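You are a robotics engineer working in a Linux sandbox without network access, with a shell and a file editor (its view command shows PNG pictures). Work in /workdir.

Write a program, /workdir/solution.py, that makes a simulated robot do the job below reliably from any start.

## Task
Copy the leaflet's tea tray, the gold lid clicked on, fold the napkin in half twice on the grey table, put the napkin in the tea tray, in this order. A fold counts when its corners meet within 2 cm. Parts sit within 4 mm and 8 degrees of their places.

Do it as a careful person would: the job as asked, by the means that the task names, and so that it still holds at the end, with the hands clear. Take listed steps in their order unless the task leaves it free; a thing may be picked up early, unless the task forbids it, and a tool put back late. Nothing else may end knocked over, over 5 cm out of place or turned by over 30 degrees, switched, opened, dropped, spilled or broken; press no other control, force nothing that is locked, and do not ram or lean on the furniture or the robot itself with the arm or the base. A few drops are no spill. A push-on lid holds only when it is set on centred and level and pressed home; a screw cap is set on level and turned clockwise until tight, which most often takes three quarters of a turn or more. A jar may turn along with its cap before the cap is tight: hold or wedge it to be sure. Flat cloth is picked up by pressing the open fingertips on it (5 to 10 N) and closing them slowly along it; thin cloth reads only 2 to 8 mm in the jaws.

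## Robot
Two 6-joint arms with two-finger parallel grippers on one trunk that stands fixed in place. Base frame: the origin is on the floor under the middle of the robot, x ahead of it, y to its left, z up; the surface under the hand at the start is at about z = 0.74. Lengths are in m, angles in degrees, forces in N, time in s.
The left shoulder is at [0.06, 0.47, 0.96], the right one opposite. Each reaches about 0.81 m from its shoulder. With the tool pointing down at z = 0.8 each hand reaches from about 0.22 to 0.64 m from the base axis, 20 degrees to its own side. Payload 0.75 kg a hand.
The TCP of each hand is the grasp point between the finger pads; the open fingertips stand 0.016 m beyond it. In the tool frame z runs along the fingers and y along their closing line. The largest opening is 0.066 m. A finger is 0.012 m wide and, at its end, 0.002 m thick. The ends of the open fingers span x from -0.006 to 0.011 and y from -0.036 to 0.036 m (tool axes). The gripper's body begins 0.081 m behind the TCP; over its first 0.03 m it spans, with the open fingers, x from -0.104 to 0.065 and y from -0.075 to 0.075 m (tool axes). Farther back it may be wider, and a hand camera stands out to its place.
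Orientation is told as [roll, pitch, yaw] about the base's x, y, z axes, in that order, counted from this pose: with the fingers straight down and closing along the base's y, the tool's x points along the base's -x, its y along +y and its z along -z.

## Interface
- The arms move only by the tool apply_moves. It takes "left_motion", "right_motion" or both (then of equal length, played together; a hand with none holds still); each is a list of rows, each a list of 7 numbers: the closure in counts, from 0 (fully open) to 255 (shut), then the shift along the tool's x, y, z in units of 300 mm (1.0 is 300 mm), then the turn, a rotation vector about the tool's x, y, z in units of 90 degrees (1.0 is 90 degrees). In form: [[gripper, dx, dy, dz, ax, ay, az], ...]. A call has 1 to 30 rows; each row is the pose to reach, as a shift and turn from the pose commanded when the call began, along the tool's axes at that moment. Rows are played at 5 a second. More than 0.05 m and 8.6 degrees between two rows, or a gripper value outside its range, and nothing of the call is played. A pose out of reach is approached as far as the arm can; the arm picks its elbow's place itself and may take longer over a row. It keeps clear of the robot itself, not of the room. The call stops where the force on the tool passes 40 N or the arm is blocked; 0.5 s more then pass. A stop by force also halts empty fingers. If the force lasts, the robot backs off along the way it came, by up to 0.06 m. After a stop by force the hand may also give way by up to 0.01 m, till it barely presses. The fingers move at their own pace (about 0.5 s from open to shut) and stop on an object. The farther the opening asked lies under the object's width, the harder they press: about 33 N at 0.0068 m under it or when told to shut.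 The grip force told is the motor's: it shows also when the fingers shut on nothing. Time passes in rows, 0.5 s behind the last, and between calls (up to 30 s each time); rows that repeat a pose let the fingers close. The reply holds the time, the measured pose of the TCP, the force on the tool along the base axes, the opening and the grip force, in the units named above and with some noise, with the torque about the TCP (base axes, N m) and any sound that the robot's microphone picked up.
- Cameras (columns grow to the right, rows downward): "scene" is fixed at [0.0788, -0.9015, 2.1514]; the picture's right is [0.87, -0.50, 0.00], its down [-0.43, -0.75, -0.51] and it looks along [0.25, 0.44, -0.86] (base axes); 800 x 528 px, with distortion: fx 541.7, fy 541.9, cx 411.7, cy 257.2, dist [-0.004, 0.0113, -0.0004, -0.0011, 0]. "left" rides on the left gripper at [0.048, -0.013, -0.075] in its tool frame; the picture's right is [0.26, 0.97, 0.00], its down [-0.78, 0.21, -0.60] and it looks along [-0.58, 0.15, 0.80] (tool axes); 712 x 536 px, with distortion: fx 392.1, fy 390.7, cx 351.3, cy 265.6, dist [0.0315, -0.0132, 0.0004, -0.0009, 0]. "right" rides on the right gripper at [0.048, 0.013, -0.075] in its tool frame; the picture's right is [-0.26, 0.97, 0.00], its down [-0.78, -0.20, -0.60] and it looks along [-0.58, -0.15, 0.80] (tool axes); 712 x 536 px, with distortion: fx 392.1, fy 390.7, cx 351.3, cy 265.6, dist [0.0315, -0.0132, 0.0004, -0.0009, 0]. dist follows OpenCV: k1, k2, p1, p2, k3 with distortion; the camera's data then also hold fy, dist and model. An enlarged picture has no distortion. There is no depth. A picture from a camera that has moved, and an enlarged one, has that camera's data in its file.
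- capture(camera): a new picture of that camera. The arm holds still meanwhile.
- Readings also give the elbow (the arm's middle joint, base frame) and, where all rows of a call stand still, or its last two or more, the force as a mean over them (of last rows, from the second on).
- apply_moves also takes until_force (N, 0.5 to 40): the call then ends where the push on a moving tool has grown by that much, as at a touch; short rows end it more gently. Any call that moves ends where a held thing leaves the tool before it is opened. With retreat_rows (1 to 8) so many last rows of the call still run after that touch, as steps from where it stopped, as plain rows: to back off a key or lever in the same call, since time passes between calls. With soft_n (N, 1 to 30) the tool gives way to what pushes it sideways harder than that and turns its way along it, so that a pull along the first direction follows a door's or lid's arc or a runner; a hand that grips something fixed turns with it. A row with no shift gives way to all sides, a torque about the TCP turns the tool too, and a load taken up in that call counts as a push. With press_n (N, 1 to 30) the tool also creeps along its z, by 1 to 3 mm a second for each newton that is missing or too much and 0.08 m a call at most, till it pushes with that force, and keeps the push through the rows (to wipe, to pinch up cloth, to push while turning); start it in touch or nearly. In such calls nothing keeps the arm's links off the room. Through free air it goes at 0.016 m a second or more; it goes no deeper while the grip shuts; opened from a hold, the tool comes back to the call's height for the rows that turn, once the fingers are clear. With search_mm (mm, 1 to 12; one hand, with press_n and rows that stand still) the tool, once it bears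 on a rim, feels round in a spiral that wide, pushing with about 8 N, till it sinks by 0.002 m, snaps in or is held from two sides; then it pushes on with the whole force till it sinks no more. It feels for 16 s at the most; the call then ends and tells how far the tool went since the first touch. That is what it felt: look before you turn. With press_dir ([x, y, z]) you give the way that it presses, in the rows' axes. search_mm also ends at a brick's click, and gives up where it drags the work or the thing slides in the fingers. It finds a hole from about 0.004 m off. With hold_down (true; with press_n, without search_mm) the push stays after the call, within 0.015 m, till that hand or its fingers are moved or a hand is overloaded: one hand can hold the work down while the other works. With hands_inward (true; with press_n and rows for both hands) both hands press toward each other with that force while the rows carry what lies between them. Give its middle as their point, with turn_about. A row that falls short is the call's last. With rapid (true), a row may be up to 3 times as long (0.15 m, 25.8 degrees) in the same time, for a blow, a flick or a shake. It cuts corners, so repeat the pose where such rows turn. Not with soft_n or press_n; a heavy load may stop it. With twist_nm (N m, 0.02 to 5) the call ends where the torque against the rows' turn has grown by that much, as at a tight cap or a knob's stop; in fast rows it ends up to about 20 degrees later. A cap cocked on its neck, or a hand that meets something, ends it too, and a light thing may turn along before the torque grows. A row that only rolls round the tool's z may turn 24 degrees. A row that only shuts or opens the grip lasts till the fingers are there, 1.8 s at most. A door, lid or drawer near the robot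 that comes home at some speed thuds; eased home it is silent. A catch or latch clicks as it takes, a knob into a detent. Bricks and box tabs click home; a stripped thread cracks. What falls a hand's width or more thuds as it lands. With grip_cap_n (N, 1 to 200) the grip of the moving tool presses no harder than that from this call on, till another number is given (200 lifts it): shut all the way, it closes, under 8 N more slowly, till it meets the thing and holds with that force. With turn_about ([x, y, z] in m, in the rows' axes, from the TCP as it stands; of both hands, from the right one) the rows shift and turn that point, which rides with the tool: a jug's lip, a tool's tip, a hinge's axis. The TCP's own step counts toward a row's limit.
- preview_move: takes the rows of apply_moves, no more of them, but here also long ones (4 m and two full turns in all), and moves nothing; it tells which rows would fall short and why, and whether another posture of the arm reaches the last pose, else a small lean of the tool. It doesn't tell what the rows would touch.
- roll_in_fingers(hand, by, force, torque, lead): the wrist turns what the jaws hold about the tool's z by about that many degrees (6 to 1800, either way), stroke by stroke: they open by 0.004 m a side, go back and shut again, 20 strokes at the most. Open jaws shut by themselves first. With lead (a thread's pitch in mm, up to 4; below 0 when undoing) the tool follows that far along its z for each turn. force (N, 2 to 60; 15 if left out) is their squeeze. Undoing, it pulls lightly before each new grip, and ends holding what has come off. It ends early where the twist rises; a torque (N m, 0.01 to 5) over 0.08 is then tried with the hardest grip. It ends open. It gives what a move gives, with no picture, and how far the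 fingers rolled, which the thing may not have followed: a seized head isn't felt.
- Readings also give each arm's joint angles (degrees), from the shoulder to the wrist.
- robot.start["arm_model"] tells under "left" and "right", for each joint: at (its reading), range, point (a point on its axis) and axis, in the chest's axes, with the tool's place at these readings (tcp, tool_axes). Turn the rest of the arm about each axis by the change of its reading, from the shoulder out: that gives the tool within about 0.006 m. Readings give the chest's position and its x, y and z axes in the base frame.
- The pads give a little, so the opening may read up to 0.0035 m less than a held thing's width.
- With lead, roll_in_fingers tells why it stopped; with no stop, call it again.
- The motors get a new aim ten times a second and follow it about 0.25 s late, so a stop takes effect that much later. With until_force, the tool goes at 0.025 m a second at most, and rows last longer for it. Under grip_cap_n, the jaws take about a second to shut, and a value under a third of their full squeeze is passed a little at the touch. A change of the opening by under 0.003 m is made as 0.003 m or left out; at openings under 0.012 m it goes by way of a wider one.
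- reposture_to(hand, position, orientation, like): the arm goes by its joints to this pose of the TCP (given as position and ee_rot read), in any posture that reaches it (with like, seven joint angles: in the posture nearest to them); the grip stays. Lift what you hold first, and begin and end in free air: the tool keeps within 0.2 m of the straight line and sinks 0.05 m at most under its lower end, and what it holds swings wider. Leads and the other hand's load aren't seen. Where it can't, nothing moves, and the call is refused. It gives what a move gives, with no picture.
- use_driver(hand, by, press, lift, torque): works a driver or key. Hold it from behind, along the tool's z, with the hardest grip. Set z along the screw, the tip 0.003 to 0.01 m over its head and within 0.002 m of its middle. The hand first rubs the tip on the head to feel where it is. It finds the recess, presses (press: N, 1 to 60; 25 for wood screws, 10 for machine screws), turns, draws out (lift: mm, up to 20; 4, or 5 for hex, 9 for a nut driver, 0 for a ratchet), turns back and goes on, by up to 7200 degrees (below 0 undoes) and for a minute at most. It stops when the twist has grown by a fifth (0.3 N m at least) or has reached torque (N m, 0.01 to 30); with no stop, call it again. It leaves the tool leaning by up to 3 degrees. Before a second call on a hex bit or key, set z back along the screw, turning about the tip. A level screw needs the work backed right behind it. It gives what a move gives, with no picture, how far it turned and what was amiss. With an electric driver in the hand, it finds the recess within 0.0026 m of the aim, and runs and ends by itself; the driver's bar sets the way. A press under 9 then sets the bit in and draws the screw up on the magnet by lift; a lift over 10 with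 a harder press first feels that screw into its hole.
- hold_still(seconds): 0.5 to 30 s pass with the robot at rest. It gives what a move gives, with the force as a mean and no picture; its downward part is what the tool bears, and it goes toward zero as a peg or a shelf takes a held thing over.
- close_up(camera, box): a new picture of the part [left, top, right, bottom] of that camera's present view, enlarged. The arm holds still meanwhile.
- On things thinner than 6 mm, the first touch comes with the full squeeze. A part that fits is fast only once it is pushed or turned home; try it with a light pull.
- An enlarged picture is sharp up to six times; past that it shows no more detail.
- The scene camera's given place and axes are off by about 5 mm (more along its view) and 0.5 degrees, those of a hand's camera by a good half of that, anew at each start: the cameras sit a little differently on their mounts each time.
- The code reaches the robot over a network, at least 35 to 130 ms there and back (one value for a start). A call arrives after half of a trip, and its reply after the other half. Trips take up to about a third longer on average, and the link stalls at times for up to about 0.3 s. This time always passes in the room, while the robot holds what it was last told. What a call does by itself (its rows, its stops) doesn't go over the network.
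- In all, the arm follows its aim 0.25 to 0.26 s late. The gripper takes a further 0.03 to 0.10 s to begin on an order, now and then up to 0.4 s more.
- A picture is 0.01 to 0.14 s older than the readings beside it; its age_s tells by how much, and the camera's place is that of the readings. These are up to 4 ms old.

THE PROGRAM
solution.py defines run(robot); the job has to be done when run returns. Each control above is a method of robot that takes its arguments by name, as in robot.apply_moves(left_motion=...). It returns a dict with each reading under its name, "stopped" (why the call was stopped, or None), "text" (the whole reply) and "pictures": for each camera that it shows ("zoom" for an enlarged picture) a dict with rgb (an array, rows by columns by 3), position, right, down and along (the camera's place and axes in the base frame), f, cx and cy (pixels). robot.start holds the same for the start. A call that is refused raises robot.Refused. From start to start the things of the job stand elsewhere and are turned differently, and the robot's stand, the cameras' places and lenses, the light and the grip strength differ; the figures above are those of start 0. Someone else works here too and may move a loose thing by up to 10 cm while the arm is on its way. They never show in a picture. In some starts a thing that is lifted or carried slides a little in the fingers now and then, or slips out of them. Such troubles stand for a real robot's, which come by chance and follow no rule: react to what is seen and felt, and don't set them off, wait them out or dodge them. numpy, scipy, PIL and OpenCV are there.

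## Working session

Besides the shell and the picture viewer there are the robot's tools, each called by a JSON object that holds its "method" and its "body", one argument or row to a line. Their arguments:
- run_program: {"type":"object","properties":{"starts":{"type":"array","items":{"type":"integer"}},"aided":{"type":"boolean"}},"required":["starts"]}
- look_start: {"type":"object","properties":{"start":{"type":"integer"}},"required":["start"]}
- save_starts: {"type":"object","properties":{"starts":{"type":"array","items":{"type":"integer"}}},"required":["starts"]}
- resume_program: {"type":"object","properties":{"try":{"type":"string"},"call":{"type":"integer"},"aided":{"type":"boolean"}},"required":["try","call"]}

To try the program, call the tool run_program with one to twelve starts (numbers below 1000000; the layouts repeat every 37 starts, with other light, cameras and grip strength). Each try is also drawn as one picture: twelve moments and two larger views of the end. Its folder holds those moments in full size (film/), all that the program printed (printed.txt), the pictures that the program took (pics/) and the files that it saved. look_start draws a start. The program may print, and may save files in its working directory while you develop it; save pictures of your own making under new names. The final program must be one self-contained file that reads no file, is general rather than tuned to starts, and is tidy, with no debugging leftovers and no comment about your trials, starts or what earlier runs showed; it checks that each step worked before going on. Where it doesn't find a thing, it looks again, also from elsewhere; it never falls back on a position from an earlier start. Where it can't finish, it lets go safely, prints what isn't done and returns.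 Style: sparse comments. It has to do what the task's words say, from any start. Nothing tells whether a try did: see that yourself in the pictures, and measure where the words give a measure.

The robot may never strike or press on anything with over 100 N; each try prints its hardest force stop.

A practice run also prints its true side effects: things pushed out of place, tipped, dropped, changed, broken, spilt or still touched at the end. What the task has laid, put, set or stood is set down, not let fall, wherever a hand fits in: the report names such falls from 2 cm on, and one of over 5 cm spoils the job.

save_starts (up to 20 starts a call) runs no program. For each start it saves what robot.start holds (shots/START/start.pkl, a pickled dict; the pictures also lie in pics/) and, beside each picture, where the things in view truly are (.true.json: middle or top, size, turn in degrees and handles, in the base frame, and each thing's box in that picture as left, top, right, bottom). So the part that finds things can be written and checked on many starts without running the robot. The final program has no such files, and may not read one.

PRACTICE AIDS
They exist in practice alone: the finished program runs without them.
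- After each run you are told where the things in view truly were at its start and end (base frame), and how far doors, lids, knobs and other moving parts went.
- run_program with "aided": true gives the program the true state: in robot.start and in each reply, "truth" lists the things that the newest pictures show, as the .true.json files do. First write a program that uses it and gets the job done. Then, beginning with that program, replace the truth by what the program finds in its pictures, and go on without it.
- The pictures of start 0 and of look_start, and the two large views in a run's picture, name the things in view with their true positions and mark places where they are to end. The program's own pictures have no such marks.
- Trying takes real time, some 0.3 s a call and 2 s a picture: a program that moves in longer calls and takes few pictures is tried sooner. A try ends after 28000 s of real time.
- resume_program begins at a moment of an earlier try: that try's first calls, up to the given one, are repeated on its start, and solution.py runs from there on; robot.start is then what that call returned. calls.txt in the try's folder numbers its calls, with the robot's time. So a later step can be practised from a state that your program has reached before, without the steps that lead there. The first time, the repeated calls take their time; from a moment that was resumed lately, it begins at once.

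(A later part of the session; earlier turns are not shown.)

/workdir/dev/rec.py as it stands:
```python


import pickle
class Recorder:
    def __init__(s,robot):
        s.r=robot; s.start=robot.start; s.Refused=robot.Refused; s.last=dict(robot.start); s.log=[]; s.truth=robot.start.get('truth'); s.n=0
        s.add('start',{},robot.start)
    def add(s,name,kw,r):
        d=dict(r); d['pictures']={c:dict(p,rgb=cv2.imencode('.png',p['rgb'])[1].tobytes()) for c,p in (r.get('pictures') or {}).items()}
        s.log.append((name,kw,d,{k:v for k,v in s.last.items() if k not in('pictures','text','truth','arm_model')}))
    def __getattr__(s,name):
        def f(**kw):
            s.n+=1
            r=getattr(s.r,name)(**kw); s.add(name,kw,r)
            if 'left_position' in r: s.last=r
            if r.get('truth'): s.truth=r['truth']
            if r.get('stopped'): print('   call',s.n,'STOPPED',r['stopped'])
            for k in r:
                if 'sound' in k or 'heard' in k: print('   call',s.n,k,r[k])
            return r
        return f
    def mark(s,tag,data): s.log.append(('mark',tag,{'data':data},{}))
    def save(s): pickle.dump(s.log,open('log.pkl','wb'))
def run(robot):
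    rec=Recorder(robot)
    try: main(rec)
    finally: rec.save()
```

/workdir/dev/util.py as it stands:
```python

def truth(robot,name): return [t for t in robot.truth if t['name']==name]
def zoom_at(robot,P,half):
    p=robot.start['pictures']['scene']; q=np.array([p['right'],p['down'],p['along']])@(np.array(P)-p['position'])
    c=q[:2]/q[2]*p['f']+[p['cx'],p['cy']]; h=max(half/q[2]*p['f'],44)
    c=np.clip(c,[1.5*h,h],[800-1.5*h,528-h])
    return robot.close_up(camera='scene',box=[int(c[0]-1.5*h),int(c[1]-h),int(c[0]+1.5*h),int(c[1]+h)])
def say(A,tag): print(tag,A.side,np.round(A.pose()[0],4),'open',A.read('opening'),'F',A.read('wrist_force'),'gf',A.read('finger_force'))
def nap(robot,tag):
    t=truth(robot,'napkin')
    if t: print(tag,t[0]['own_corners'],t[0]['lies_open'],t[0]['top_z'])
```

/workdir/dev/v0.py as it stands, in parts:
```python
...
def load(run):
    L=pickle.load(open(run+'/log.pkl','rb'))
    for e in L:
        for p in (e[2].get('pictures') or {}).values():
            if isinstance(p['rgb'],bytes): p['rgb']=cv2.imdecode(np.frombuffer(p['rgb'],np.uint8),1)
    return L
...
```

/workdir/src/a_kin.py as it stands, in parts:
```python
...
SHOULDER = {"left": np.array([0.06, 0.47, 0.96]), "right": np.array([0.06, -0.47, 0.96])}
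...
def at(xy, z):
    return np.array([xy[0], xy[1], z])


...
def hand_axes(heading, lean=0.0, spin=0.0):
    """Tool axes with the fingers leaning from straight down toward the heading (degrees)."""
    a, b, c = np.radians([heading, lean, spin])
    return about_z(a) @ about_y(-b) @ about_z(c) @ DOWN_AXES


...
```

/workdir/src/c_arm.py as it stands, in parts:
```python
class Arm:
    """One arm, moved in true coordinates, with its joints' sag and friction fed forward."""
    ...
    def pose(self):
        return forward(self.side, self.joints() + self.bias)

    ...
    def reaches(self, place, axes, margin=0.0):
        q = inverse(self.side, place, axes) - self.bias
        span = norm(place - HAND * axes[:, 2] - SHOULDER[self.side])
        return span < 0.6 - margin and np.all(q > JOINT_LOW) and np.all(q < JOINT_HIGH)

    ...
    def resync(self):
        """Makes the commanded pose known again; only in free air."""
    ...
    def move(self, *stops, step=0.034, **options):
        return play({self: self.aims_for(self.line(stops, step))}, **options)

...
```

View /workdir/dev/m3.jpg

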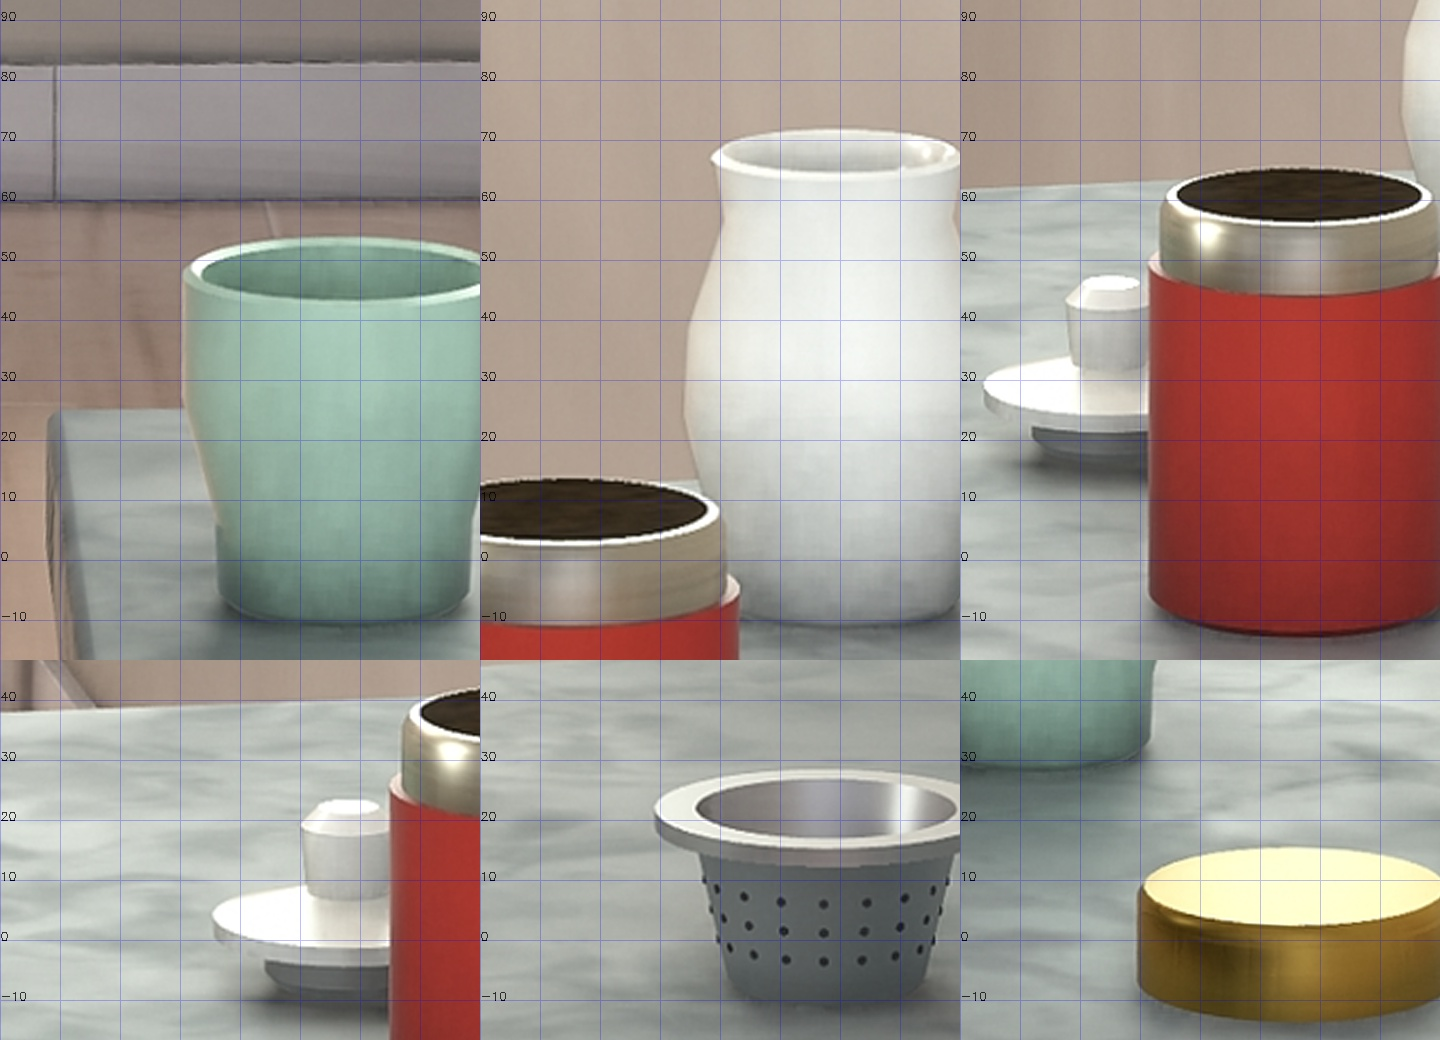

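```bash
cd /workdir; cat > dev/t_data.py <<'E'
def main(robot):
    rd=dict(robot.start); R=Arm(robot,rd,'right'); L=Arm(robot,rd,'left'); R.resync(); L.resync()
    for p,hd in (([.36,-.385,1.02],0),([.46,-.33,.96],20),([.33,-.12,1.03],40)):
        R.move((at(R.pose()[0],max(1.0,R.pose()[0][2])),R.pose()[1]),(np.array(p),hand_axes(hd,-18))); robot.capture(camera='right')
    R.move((np.array([.3,-.4,1.0]),hand_axes(0)))
    for p,hd in (([.30,.33,1.05],-25),([.5,.42,1.03],0),([.48,.22,1.03],-25)):
        L.move((np.array(p),hand_axes(hd,-18))); robot.capture(camera='left')
    T=[t for t in robot.truth if t['name'] not in('napkin','tea tray','tea tray leaflet','grey table')]
    for t in sorted(T,key=lambda t:t['centre'][0]):
        p=at(t['centre'],max(t['foot_top_z'][1]+.05,.85)); d=p-SHOULDER['left']; hd=np.degrees(np.arctan2(d[1],d[0]))
        for lean in range(0,50,5):
            ax=hand_axes(hd,lean); q=p-ax[:,0]*0-np.r_[ax[:2,2],0]*.04
            if L.reaches(q,ax,.01): break
        L.move((at(L.pose()[0],.93),L.pose()[1]),(at(q,.93),ax),(q,ax)); robot.mark('hover',t); robot.capture(camera='left')
E
cat src/a_kin.py src/c_arm.py dev/rec.py dev/util.py dev/t_data.py > solution.py
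```

```text
(no output)
```

{"method": "run_program", "body": {
  "starts": [2,7,9,12,15,16,18,26],
  "aided": true
}}

```text
start 2: the program crashed; ended at 38 s after 28 calls; force stops 0; side effects: none; picture: runs/009_start2/film.png
truly, at the start (base frame, m): small tea cup middle [0.376, 0.501, 0.767], turned -77.0 degrees; small tea cup middle [0.468, 0.392, 0.767], turned -79.0 degrees; honey pot middle [0.574, 0.545, 0.777], turned 7.0 degrees; honey pot lid middle [0.324, 0.42, 0.754], turned -87.0 degrees; tea caddy middle [0.556, 0.453, 0.773], turned -166.0 degrees; tea strainer middle [0.587, 0.344, 0.754], turned -97.0 degrees; caddy lid middle [0.474, 0.514, 0.748], turned 51.0 degrees; napkin middle [0.531, 0.079, 0.74], its own corners [[0.354, 0.256, 0.741], [0.358, -0.087, 0.741], [0.699, -0.091, 0.741], [0.696, 0.253, 0.741]], 100% lying open; grey table top [0.635, 0.06, 0.74], turned -90.0 degrees; tea tray top [0.447, -0.285, 0.746], turned -90.0 degrees
truly, at the end (base frame, m): small tea cup middle [0.376, 0.501, 0.767], turned -77.0 degrees; small tea cup middle [0.468, 0.392, 0.767], turned -79.0 degrees; honey pot middle [0.574, 0.545, 0.777], turned 7.0 degrees; honey pot lid middle [0.324, 0.42, 0.754], turned -87.0 degrees; tea caddy middle [0.556, 0.453, 0.773], turned -166.0 degrees; tea strainer middle [0.587, 0.344, 0.754], turned -97.0 degrees; caddy lid middle [0.474, 0.514, 0.748], turned 51.0 degrees; napkin middle [0.531, 0.079, 0.74], its own corners [[0.354, 0.256, 0.741], [0.358, -0.087, 0.741], [0.699, -0.091, 0.741], [0.696, 0.253, 0.741]], 100% lying open; tea tray top [0.447, -0.285, 0.746], turned -90.0 degrees; tea tray middle [0.49, -0.285, 0.749], turned -90.0 degrees
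Traceback (most recent call last):
  File "solution.py", line 218, in run
    try: main(rec)
         ~~~~^^^^^
  File "solution.py", line 244, in main
    L.move((at(L.pose()[0],.93),L.pose()[1]),(at(q,.93),ax),(q,ax)); robot.mark('hover',t); robot.capture(camera='left')
    ~~~~~~^^^^^^^^^^^^^^^^^^^^^^^^^^^^^^^^^^^^^^^^^^^^^^^^^^^^^^^^^
  File "solution.py", line 164, in move
    return play({self: self.aims_for(self.line(stops, step))}, **options)
  File "solution.py", line 185, in play
    reply = first.note(first.robot.apply_moves(**rows, **options))
                       ~~~~~~~~~~~~~~~~~~~~~~~^^^^^^^^^^^^^^^^^^^
  File "solution.py", line 206, in f
    r=getattr(s.r,name)(**kw); s.add(name,kw,r)
Refused: row 1 steps farther than a row can; nothing moved

start 7: the program crashed; ended at 36 s after 26 calls; force stops 0; side effects: none; picture: runs/009_start7/film.png
truly, at the start (base frame, m): small tea cup middle [0.307, 0.452, 0.767], turned 35.0 degrees; small tea cup middle [0.304, 0.292, 0.767], turned 98.0 degrees; honey pot middle [0.392, 0.229, 0.777], turned -123.0 degrees; honey pot lid middle [0.592, 0.488, 0.754], turned -135.0 degrees; tea caddy middle [0.544, 0.266, 0.773], turned 165.0 degrees; tea strainer middle [0.727, 0.196, 0.754], turned 29.0 degrees; caddy lid middle [0.471, 0.4, 0.748], turned -94.0 degrees; napkin middle [0.442, -0.002, 0.74], its own corners [[0.258, 0.167, 0.741], [0.276, -0.175, 0.741], [0.617, -0.165, 0.741], [0.599, 0.179, 0.741]], 100% lying open; grey table top [0.585, -0.04, 0.74], turned -90.0 degrees; tea tray top [0.397, -0.385, 0.746], turned -90.0 degrees
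truly, at the end (base frame, m): small tea cup middle [0.307, 0.452, 0.767], turned 35.0 degrees; small tea cup middle [0.304, 0.292, 0.767], turned 98.0 degrees; honey pot middle [0.392, 0.229, 0.777], turned -123.0 degrees; honey pot lid middle [0.592, 0.488, 0.754], turned -135.0 degrees; tea caddy middle [0.544, 0.266, 0.773], turned 165.0 degrees; tea strainer middle [0.727, 0.196, 0.754], turned 29.0 degrees; caddy lid middle [0.471, 0.4, 0.748], turned -94.0 degrees; napkin middle [0.442, -0.002, 0.74], its own corners [[0.258, 0.167, 0.741], [0.276, -0.175, 0.741], [0.617, -0.165, 0.741], [0.599, 0.179, 0.741]], 100% lying open; tea tray top [0.397, -0.385, 0.746], turned -90.0 degrees; tea tray middle [0.44, -0.385, 0.749], turned -90.0 degrees
Traceback (most recent call last):
  File "solution.py", line 218, in run
    try: main(rec)
         ~~~~^^^^^
  File "solution.py", line 244, in main
    L.move((at(L.pose()[0],.93),L.pose()[1]),(at(q,.93),ax),(q,ax)); robot.mark('hover',t); robot.capture(camera='left')
    ~~~~~~^^^^^^^^^^^^^^^^^^^^^^^^^^^^^^^^^^^^^^^^^^^^^^^^^^^^^^^^^
  File "solution.py", line 164, in move
    return play({self: self.aims_for(self.line(stops, step))}, **options)
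  File "solution.py", line 185, in play
    reply = first.note(first.robot.apply_moves(**rows, **options))
                       ~~~~~~~~~~~~~~~~~~~~~~~^^^^^^^^^^^^^^^^^^^
  File "solution.py", line 206, in f
    r=getattr(s.r,name)(**kw); s.add(name,kw,r)
Refused: row 1 steps farther than a row can; nothing moved

start 9: the program ran to its end; ended at 45 s after 29 calls; force stops 0; side effects: none; picture: runs/009_start9/film.png
truly, at the start (base frame, m): small tea cup middle [0.493, 0.512, 0.767], turned 127.0 degrees; small tea cup middle [0.356, 0.419, 0.767], turned -88.0 degrees; honey pot middle [0.713, 0.247, 0.777], turned -156.0 degrees; honey pot lid middle [0.328, 0.567, 0.754], turned 166.0 degrees; tea caddy middle [0.652, 0.445, 0.773], turned -178.0 degrees; caddy lid middle [0.389, 0.323, 0.748], turned -42.0 degrees; napkin middle [0.45, 0.069, 0.74], its own corners [[0.26, 0.232, 0.741], [0.29, -0.109, 0.741], [0.63, -0.088, 0.741], [0.601, 0.255, 0.741]], 100% lying open; grey table top [0.585, 0.06, 0.74], turned -90.0 degrees; tea tray top [0.397, -0.285, 0.746], turned -90.0 degrees; tea tray middle [0.44, -0.285, 0.749], turned -90.0 degrees
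truly, at the end (base frame, m): small tea cup middle [0.493, 0.512, 0.767], turned 127.0 degrees; small tea cup middle [0.356, 0.419, 0.767], turned -88.0 degrees; honey pot middle [0.713, 0.247, 0.777], turned -156.0 degrees; honey pot lid middle [0.328, 0.567, 0.754], turned 166.0 degrees; tea caddy middle [0.652, 0.445, 0.773], turned -178.0 degrees; tea strainer middle [0.558, 0.417, 0.754], turned 126.0 degrees; caddy lid middle [0.389, 0.323, 0.748], turned -42.0 degrees; napkin middle [0.45, 0.069, 0.74], its own corners [[0.26, 0.232, 0.741], [0.29, -0.109, 0.741], [0.63, -0.088, 0.741], [0.601, 0.255, 0.741]], 100% lying open; tea tray top [0.397, -0.285, 0.746], turned -90.0 degrees; tea tray middle [0.44, -0.285, 0.749], turned -90.0 degrees

start 12: the program crashed; ended at 42 s after 28 calls; force stops 0; side effects: none; picture: runs/009_start12/film.png
truly, at the start (base frame, m): small tea cup middle [0.302, 0.528, 0.767], turned -171.0 degrees; small tea cup middle [0.642, 0.343, 0.767], turned 64.0 degrees; honey pot middle [0.728, 0.306, 0.777], turned -121.0 degrees; honey pot lid middle [0.284, 0.393, 0.754], turned 155.0 degrees; tea caddy middle [0.428, 0.483, 0.773], turned 168.0 degrees; tea strainer middle [0.464, 0.576, 0.754], turned -94.0 degrees; caddy lid middle [0.5, 0.399, 0.748], turned -68.0 degrees; napkin middle [0.458, 0.088, 0.74], its own corners [[0.283, 0.267, 0.741], [0.283, -0.077, 0.741], [0.624, -0.084, 0.741], [0.625, 0.26, 0.741]], 100% lying open; grey table top [0.585, 0.06, 0.74], turned -90.0 degrees; tea tray top [0.396, -0.285, 0.746], turned -90.0 degrees; tea tray middle [0.44, -0.285, 0.749], turned -90.0 degrees
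truly, at the end (base frame, m): small tea cup middle [0.302, 0.528, 0.767], turned -171.0 degrees; small tea cup middle [0.642, 0.343, 0.767], turned 64.0 degrees; honey pot middle [0.728, 0.306, 0.777], turned -121.0 degrees; honey pot lid middle [0.284, 0.393, 0.754], turned 155.0 degrees; tea caddy middle [0.428, 0.483, 0.773], turned 168.0 degrees; tea strainer middle [0.464, 0.576, 0.754], turned -94.0 degrees; caddy lid middle [0.5, 0.399, 0.748], turned -68.0 degrees; napkin middle [0.458, 0.088, 0.74], its own corners [[0.283, 0.267, 0.741], [0.283, -0.077, 0.741], [0.624, -0.084, 0.741], [0.625, 0.26, 0.741]], 100% lying open; tea tray top [0.396, -0.285, 0.746], turned -90.0 degrees; tea tray middle [0.44, -0.285, 0.749], turned -90.0 degrees
Traceback (most recent call last):
  File "solution.py", line 218, in run
    try: main(rec)
         ~~~~^^^^^
  File "solution.py", line 244, in main
    L.move((at(L.pose()[0],.93),L.pose()[1]),(at(q,.93),ax),(q,ax)); robot.mark('hover',t); robot.capture(camera='left')
    ~~~~~~^^^^^^^^^^^^^^^^^^^^^^^^^^^^^^^^^^^^^^^^^^^^^^^^^^^^^^^^^
  File "solution.py", line 164, in move
    return play({self: self.aims_for(self.line(stops, step))}, **options)
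  File "solution.py", line 185, in play
    reply = first.note(first.robot.apply_moves(**rows, **options))
                       ~~~~~~~~~~~~~~~~~~~~~~~^^^^^^^^^^^^^^^^^^^
  File "solution.py", line 206, in f
    r=getattr(s.r,name)(**kw); s.add(name,kw,r)
Refused: row 1 steps farther than a row can; nothing moved

start 15: the program crashed; ended at 31 s after 22 calls; force stops 0; side effects: none; picture: runs/009_start15/film.png
truly, at the start (base frame, m): small tea cup middle [0.392, 0.23, 0.767], turned -96.0 degrees; small tea cup middle [0.29, 0.298, 0.767], turned 159.0 degrees; honey pot middle [0.406, 0.132, 0.777], turned 159.0 degrees; honey pot lid middle [0.604, 0.371, 0.754], turned -117.0 degrees; tea caddy middle [0.672, 0.124, 0.773], turned -24.0 degrees; tea strainer middle [0.711, 0.234, 0.754], turned 169.0 degrees; caddy lid middle [0.409, 0.405, 0.748], turned 97.0 degrees; napkin middle [0.464, -0.121, 0.74], its own corners [[0.282, 0.051, 0.741], [0.296, -0.292, 0.741], [0.637, -0.286, 0.741], [0.624, 0.057, 0.741]], 100% lying open; grey table top [0.585, -0.14, 0.74], turned -90.0 degrees; tea tray top [0.397, -0.485, 0.746], turned -90.0 degrees
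truly, at the end (base frame, m): small tea cup middle [0.392, 0.23, 0.767], turned -96.0 degrees; small tea cup middle [0.29, 0.298, 0.767], turned 159.0 degrees; honey pot middle [0.406, 0.132, 0.777], turned 159.0 degrees; honey pot lid middle [0.604, 0.371, 0.754], turned -117.0 degrees; tea caddy middle [0.672, 0.124, 0.773], turned -24.0 degrees; tea strainer middle [0.711, 0.234, 0.754], turned 169.0 degrees; caddy lid middle [0.409, 0.405, 0.748], turned 97.0 degrees; napkin middle [0.464, -0.121, 0.74], its own corners [[0.282, 0.051, 0.741], [0.296, -0.292, 0.741], [0.637, -0.286, 0.741], [0.624, 0.057, 0.741]], 100% lying open; grey table top [0.585, -0.14, 0.74], turned -90.0 degrees; tea tray top [0.397, -0.485, 0.746], turned -90.0 degrees; tea tray middle [0.44, -0.485, 0.749], turned -90.0 degrees
Traceback (most recent call last):
  File "solution.py", line 218, in run
    try: main(rec)
         ~~~~^^^^^
  File "solution.py", line 244, in main
    L.move((at(L.pose()[0],.93),L.pose()[1]),(at(q,.93),ax),(q,ax)); robot.mark('hover',t); robot.capture(camera='left')
    ~~~~~~^^^^^^^^^^^^^^^^^^^^^^^^^^^^^^^^^^^^^^^^^^^^^^^^^^^^^^^^^
  File "solution.py", line 164, in move
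    return play({self: self.aims_for(self.line(stops, step))}, **options)
  File "solution.py", line 185, in play
    reply = first.note(first.robot.apply_moves(**rows, **options))
                       ~~~~~~~~~~~~~~~~~~~~~~~^^^^^^^^^^^^^^^^^^^
  File "solution.py", line 206, in f
    r=getattr(s.r,name)(**kw); s.add(name,kw,r)
Refused: row 1 steps farther than a row can; nothing moved

start 16: the program crashed; ended at 41 s after 28 calls; force stops 0; side effects: none; picture: runs/009_start16/film.png
truly, at the start (base frame, m): small tea cup middle [0.307, 0.38, 0.767], turned -22.0 degrees; small tea cup middle [0.323, 0.23, 0.767], turned -64.0 degrees; honey pot middle [0.636, 0.319, 0.777], turned 143.0 degrees; honey pot lid middle [0.441, 0.389, 0.754], turned 112.0 degrees; tea caddy middle [0.475, 0.15, 0.773], turned -110.0 degrees; tea strainer middle [0.645, 0.187, 0.754], turned 139.0 degrees; caddy lid middle [0.349, 0.123, 0.748], turned -102.0 degrees; napkin middle [0.499, -0.122, 0.74], its own corners [[0.338, 0.07, 0.741], [0.312, -0.272, 0.741], [0.651, -0.306, 0.744], [0.678, 0.037, 0.741]], 100% lying open; grey table top [0.585, -0.14, 0.74], turned -90.0 degrees; tea tray top [0.396, -0.485, 0.746], turned -90.0 degrees
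truly, at the end (base frame, m): small tea cup middle [0.307, 0.38, 0.767], turned -22.0 degrees; small tea cup middle [0.323, 0.23, 0.767], turned -64.0 degrees; honey pot middle [0.636, 0.319, 0.777], turned 143.0 degrees; honey pot lid middle [0.441, 0.389, 0.754], turned 112.0 degrees; tea caddy middle [0.475, 0.15, 0.773], turned -110.0 degrees; tea strainer middle [0.645, 0.187, 0.754], turned 139.0 degrees; caddy lid middle [0.349, 0.123, 0.748], turned -102.0 degrees; napkin middle [0.499, -0.122, 0.74], its own corners [[0.338, 0.07, 0.741], [0.312, -0.272, 0.741], [0.651, -0.306, 0.744], [0.678, 0.037, 0.741]], 100% lying open; grey table top [0.585, -0.14, 0.74], turned -90.0 degrees; tea tray top [0.396, -0.485, 0.746], turned -90.0 degrees; tea tray middle [0.44, -0.485, 0.749], turned -90.0 degrees
Traceback (most recent call last):
  File "solution.py", line 218, in run
    try: main(rec)
         ~~~~^^^^^
  File "solution.py", line 244, in main
    L.move((at(L.pose()[0],.93),L.pose()[1]),(at(q,.93),ax),(q,ax)); robot.mark('hover',t); robot.capture(camera='left')
    ~~~~~~^^^^^^^^^^^^^^^^^^^^^^^^^^^^^^^^^^^^^^^^^^^^^^^^^^^^^^^^^
  File "solution.py", line 164, in move
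    return play({self: self.aims_for(self.line(stops, step))}, **options)
  File "solution.py", line 185, in play
    reply = first.note(first.robot.apply_moves(**rows, **options))
                       ~~~~~~~~~~~~~~~~~~~~~~~^^^^^^^^^^^^^^^^^^^
  File "solution.py", line 206, in f
    r=getattr(s.r,name)(**kw); s.add(name,kw,r)
Refused: row 1 steps farther than a row can; nothing moved

start 18: the program ran to its end; ended at 42 s after 29 calls; force stops 0; side effects: none; picture: runs/009_start18/film.png
truly, at the start (base frame, m): small tea cup middle [0.419, 0.292, 0.767], turned -165.0 degrees; small tea cup middle [0.33, 0.248, 0.767], turned 21.0 degrees; honey pot middle [0.434, 0.389, 0.777], turned 122.0 degrees; honey pot lid middle [0.343, 0.381, 0.754], turned -115.0 degrees; tea caddy middle [0.529, 0.303, 0.773], turned -104.0 degrees; tea strainer middle [0.772, 0.29, 0.754], turned -50.0 degrees; caddy lid middle [0.53, 0.417, 0.748], turned 58.0 degrees; napkin middle [0.475, -0.012, 0.74], its own corners [[0.261, 0.118, 0.741], [0.346, -0.215, 0.741], [0.679, -0.137, 0.741], [0.594, 0.196, 0.741]], 100% lying open; grey table top [0.585, -0.04, 0.74], turned -90.0 degrees; tea tray top [0.397, -0.385, 0.746], turned -90.0 degrees
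truly, at the end (base frame, m): small tea cup middle [0.419, 0.292, 0.767], turned -165.0 degrees; honey pot middle [0.434, 0.389, 0.777], turned 122.0 degrees; honey pot lid middle [0.343, 0.381, 0.754], turned -115.0 degrees; tea caddy middle [0.529, 0.303, 0.773], turned -104.0 degrees; tea strainer middle [0.772, 0.29, 0.754], turned -50.0 degrees; caddy lid middle [0.53, 0.417, 0.748], turned 58.0 degrees; napkin middle [0.475, -0.012, 0.74], its own corners [[0.261, 0.118, 0.741], [0.346, -0.215, 0.741], [0.679, -0.137, 0.741], [0.594, 0.196, 0.741]], 100% lying open; grey table top [0.585, -0.04, 0.74], turned -90.0 degrees; tea tray top [0.397, -0.385, 0.746], turned -90.0 degrees; tea tray middle [0.44, -0.385, 0.749], turned -90.0 degrees

start 26: the program crashed; ended at 38 s after 26 calls; force stops 0; side effects: none; picture: runs/009_start26/film.png
truly, at the start (base frame, m): small tea cup middle [0.342, 0.375, 0.767], turned -60.0 degrees; small tea cup middle [0.369, 0.129, 0.767], turned -60.0 degrees; honey pot middle [0.696, 0.344, 0.777], turned -101.0 degrees; honey pot lid middle [0.597, 0.293, 0.754], turned 150.0 degrees; tea caddy middle [0.483, 0.164, 0.773], turned -175.0 degrees; tea strainer middle [0.698, 0.107, 0.754], turned 21.0 degrees; caddy lid middle [0.293, 0.257, 0.748], turned -166.0 degrees; napkin middle [0.497, -0.119, 0.74], its own corners [[0.299, 0.033, 0.741], [0.347, -0.307, 0.741], [0.686, -0.266, 0.741], [0.638, 0.075, 0.741]], 100% lying open; grey table top [0.585, -0.14, 0.74], turned -90.0 degrees; tea tray top [0.396, -0.485, 0.746], turned -90.0 degrees
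truly, at the end (base frame, m): small tea cup middle [0.342, 0.375, 0.767], turned -60.0 degrees; small tea cup middle [0.369, 0.129, 0.767], turned -60.0 degrees; honey pot middle [0.696, 0.344, 0.777], turned -101.0 degrees; honey pot lid middle [0.597, 0.293, 0.754], turned 150.0 degrees; tea caddy middle [0.483, 0.164, 0.773], turned -175.0 degrees; tea strainer middle [0.698, 0.107, 0.754], turned 21.0 degrees; caddy lid middle [0.293, 0.257, 0.748], turned -166.0 degrees; napkin middle [0.497, -0.119, 0.74], its own corners [[0.299, 0.033, 0.741], [0.347, -0.307, 0.741], [0.686, -0.266, 0.741], [0.638, 0.075, 0.741]], 100% lying open; grey table top [0.585, -0.14, 0.74], turned -90.0 degrees; tea tray top [0.396, -0.485, 0.746], turned -90.0 degrees; tea tray middle [0.44, -0.485, 0.749], turned -90.0 degrees
Traceback (most recent call last):
  File "solution.py", line 218, in run
    try: main(rec)
         ~~~~^^^^^
  File "solution.py", line 244, in main
    L.move((at(L.pose()[0],.93),L.pose()[1]),(at(q,.93),ax),(q,ax)); robot.mark('hover',t); robot.capture(camera='left')
    ~~~~~~^^^^^^^^^^^^^^^^^^^^^^^^^^^^^^^^^^^^^^^^^^^^^^^^^^^^^^^^^
  File "solution.py", line 164, in move
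    return play({self: self.aims_for(self.line(stops, step))}, **options)
  File "solution.py", line 185, in play
    reply = first.note(first.robot.apply_moves(**rows, **options))
                       ~~~~~~~~~~~~~~~~~~~~~~~^^^^^^^^^^^^^^^^^^^
  File "solution.py", line 206, in f
    r=getattr(s.r,name)(**kw); s.add(name,kw,r)
Refused: row 1 steps farther than a row can; nothing moved
```

```bash
cd /workdir; cat > dev/q.py <<'E'
import sys; sys.path.insert(0,'dev')
from v0 import *
for s in (2,15,26):
    L=load(f'runs/009_start{s}')
    for e in [e for e in L if e[0]=='apply_moves'][-2:]:
        print(s,len(e[1]['left_motion']),e[2]['left_position'],e[2]['left_ee_rot'],e[2]['left_joint angles'],e[2]['stopped'],e[2]['time']-e[3]['time'],[k for k in e[2] if not k.startswith(('left_','right_','chest'))], np.round(e[1]['left_motion'][0],2))
E
python3 dev/q.py
```

```text
2 12 [0.5487, 0.4749, 0.8581] [0.1, -0.1, 0.9] [-0.5, 33.1, 0.0, 80.7, -0.2, 66.1, 0.4] None 3.0 ['stopped', 'text', 'time', "left joints allow a turn about the tool's z of", 'truth', 'pictures'] [ 0.    0.    0.06 -0.14  0.   -0.02 -0.03]
2 10 [0.5615, 0.5711, 0.8656] [-0.3, 0.0, 10.9] [-11.5, 37.0, 0.0, 72.1, 0.3, 70.8, -0.7] None 2.6000000000000014 ['stopped', 'text', 'time', "left joints allow a turn about the tool's z of", 'truth', 'pictures'] [ 0.    0.01  0.08 -0.15  0.   -0.03 -0.03]
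15 12 [0.3956, 0.2437, 0.8511] [-0.2, -0.2, -33.6] [33.9, 19.9, 0.0, 105.0, 0.3, 55.0, 0.1] None 3.1999999999999993 ['stopped', 'text', 'time', "left joints allow a turn about the tool's z of", 'truth', 'pictures'] [ 0.   -0.01  0.03 -0.12 -0.   -0.02 -0.03]
15 11 [0.4149, 0.1472, 0.8651] [0.0, -0.1, -42.1] [42.3, 30.9, 0.0, 83.0, 0.0, 66.0, 0.1] None 2.8999999999999986 ['stopped', 'text', 'time', "left joints allow a turn about the tool's z of", 'truth', 'pictures'] [ 0.   -0.01  0.05 -0.14 -0.   -0.02 -0.03]
26 12 [0.4878, 0.1762, 0.8562] [0.0, -0.3, -34.5] [34.5, 39.0, 0.0, 70.4, 0.0, 70.3, -0.1] None 3.1999999999999957 ['stopped', 'text', 'time', "left joints allow a turn about the tool's z of", 'truth', 'pictures'] [ 0.   -0.01  0.04 -0.14 -0.   -0.03 -0.02]
26 13 [0.6002, 0.3128, 0.8473] [0.1, -0.3, -15.8] [16.2, 49.9, 0.0, 51.7, -0.1, 78.2, 0.4] None 3.4000000000000057 ['stopped', 'text', 'time', "left joints allow a turn about the tool's z of", 'truth', 'pictures'] [ 0.   -0.01  0.04 -0.15 -0.   -0.03 -0.02]
```

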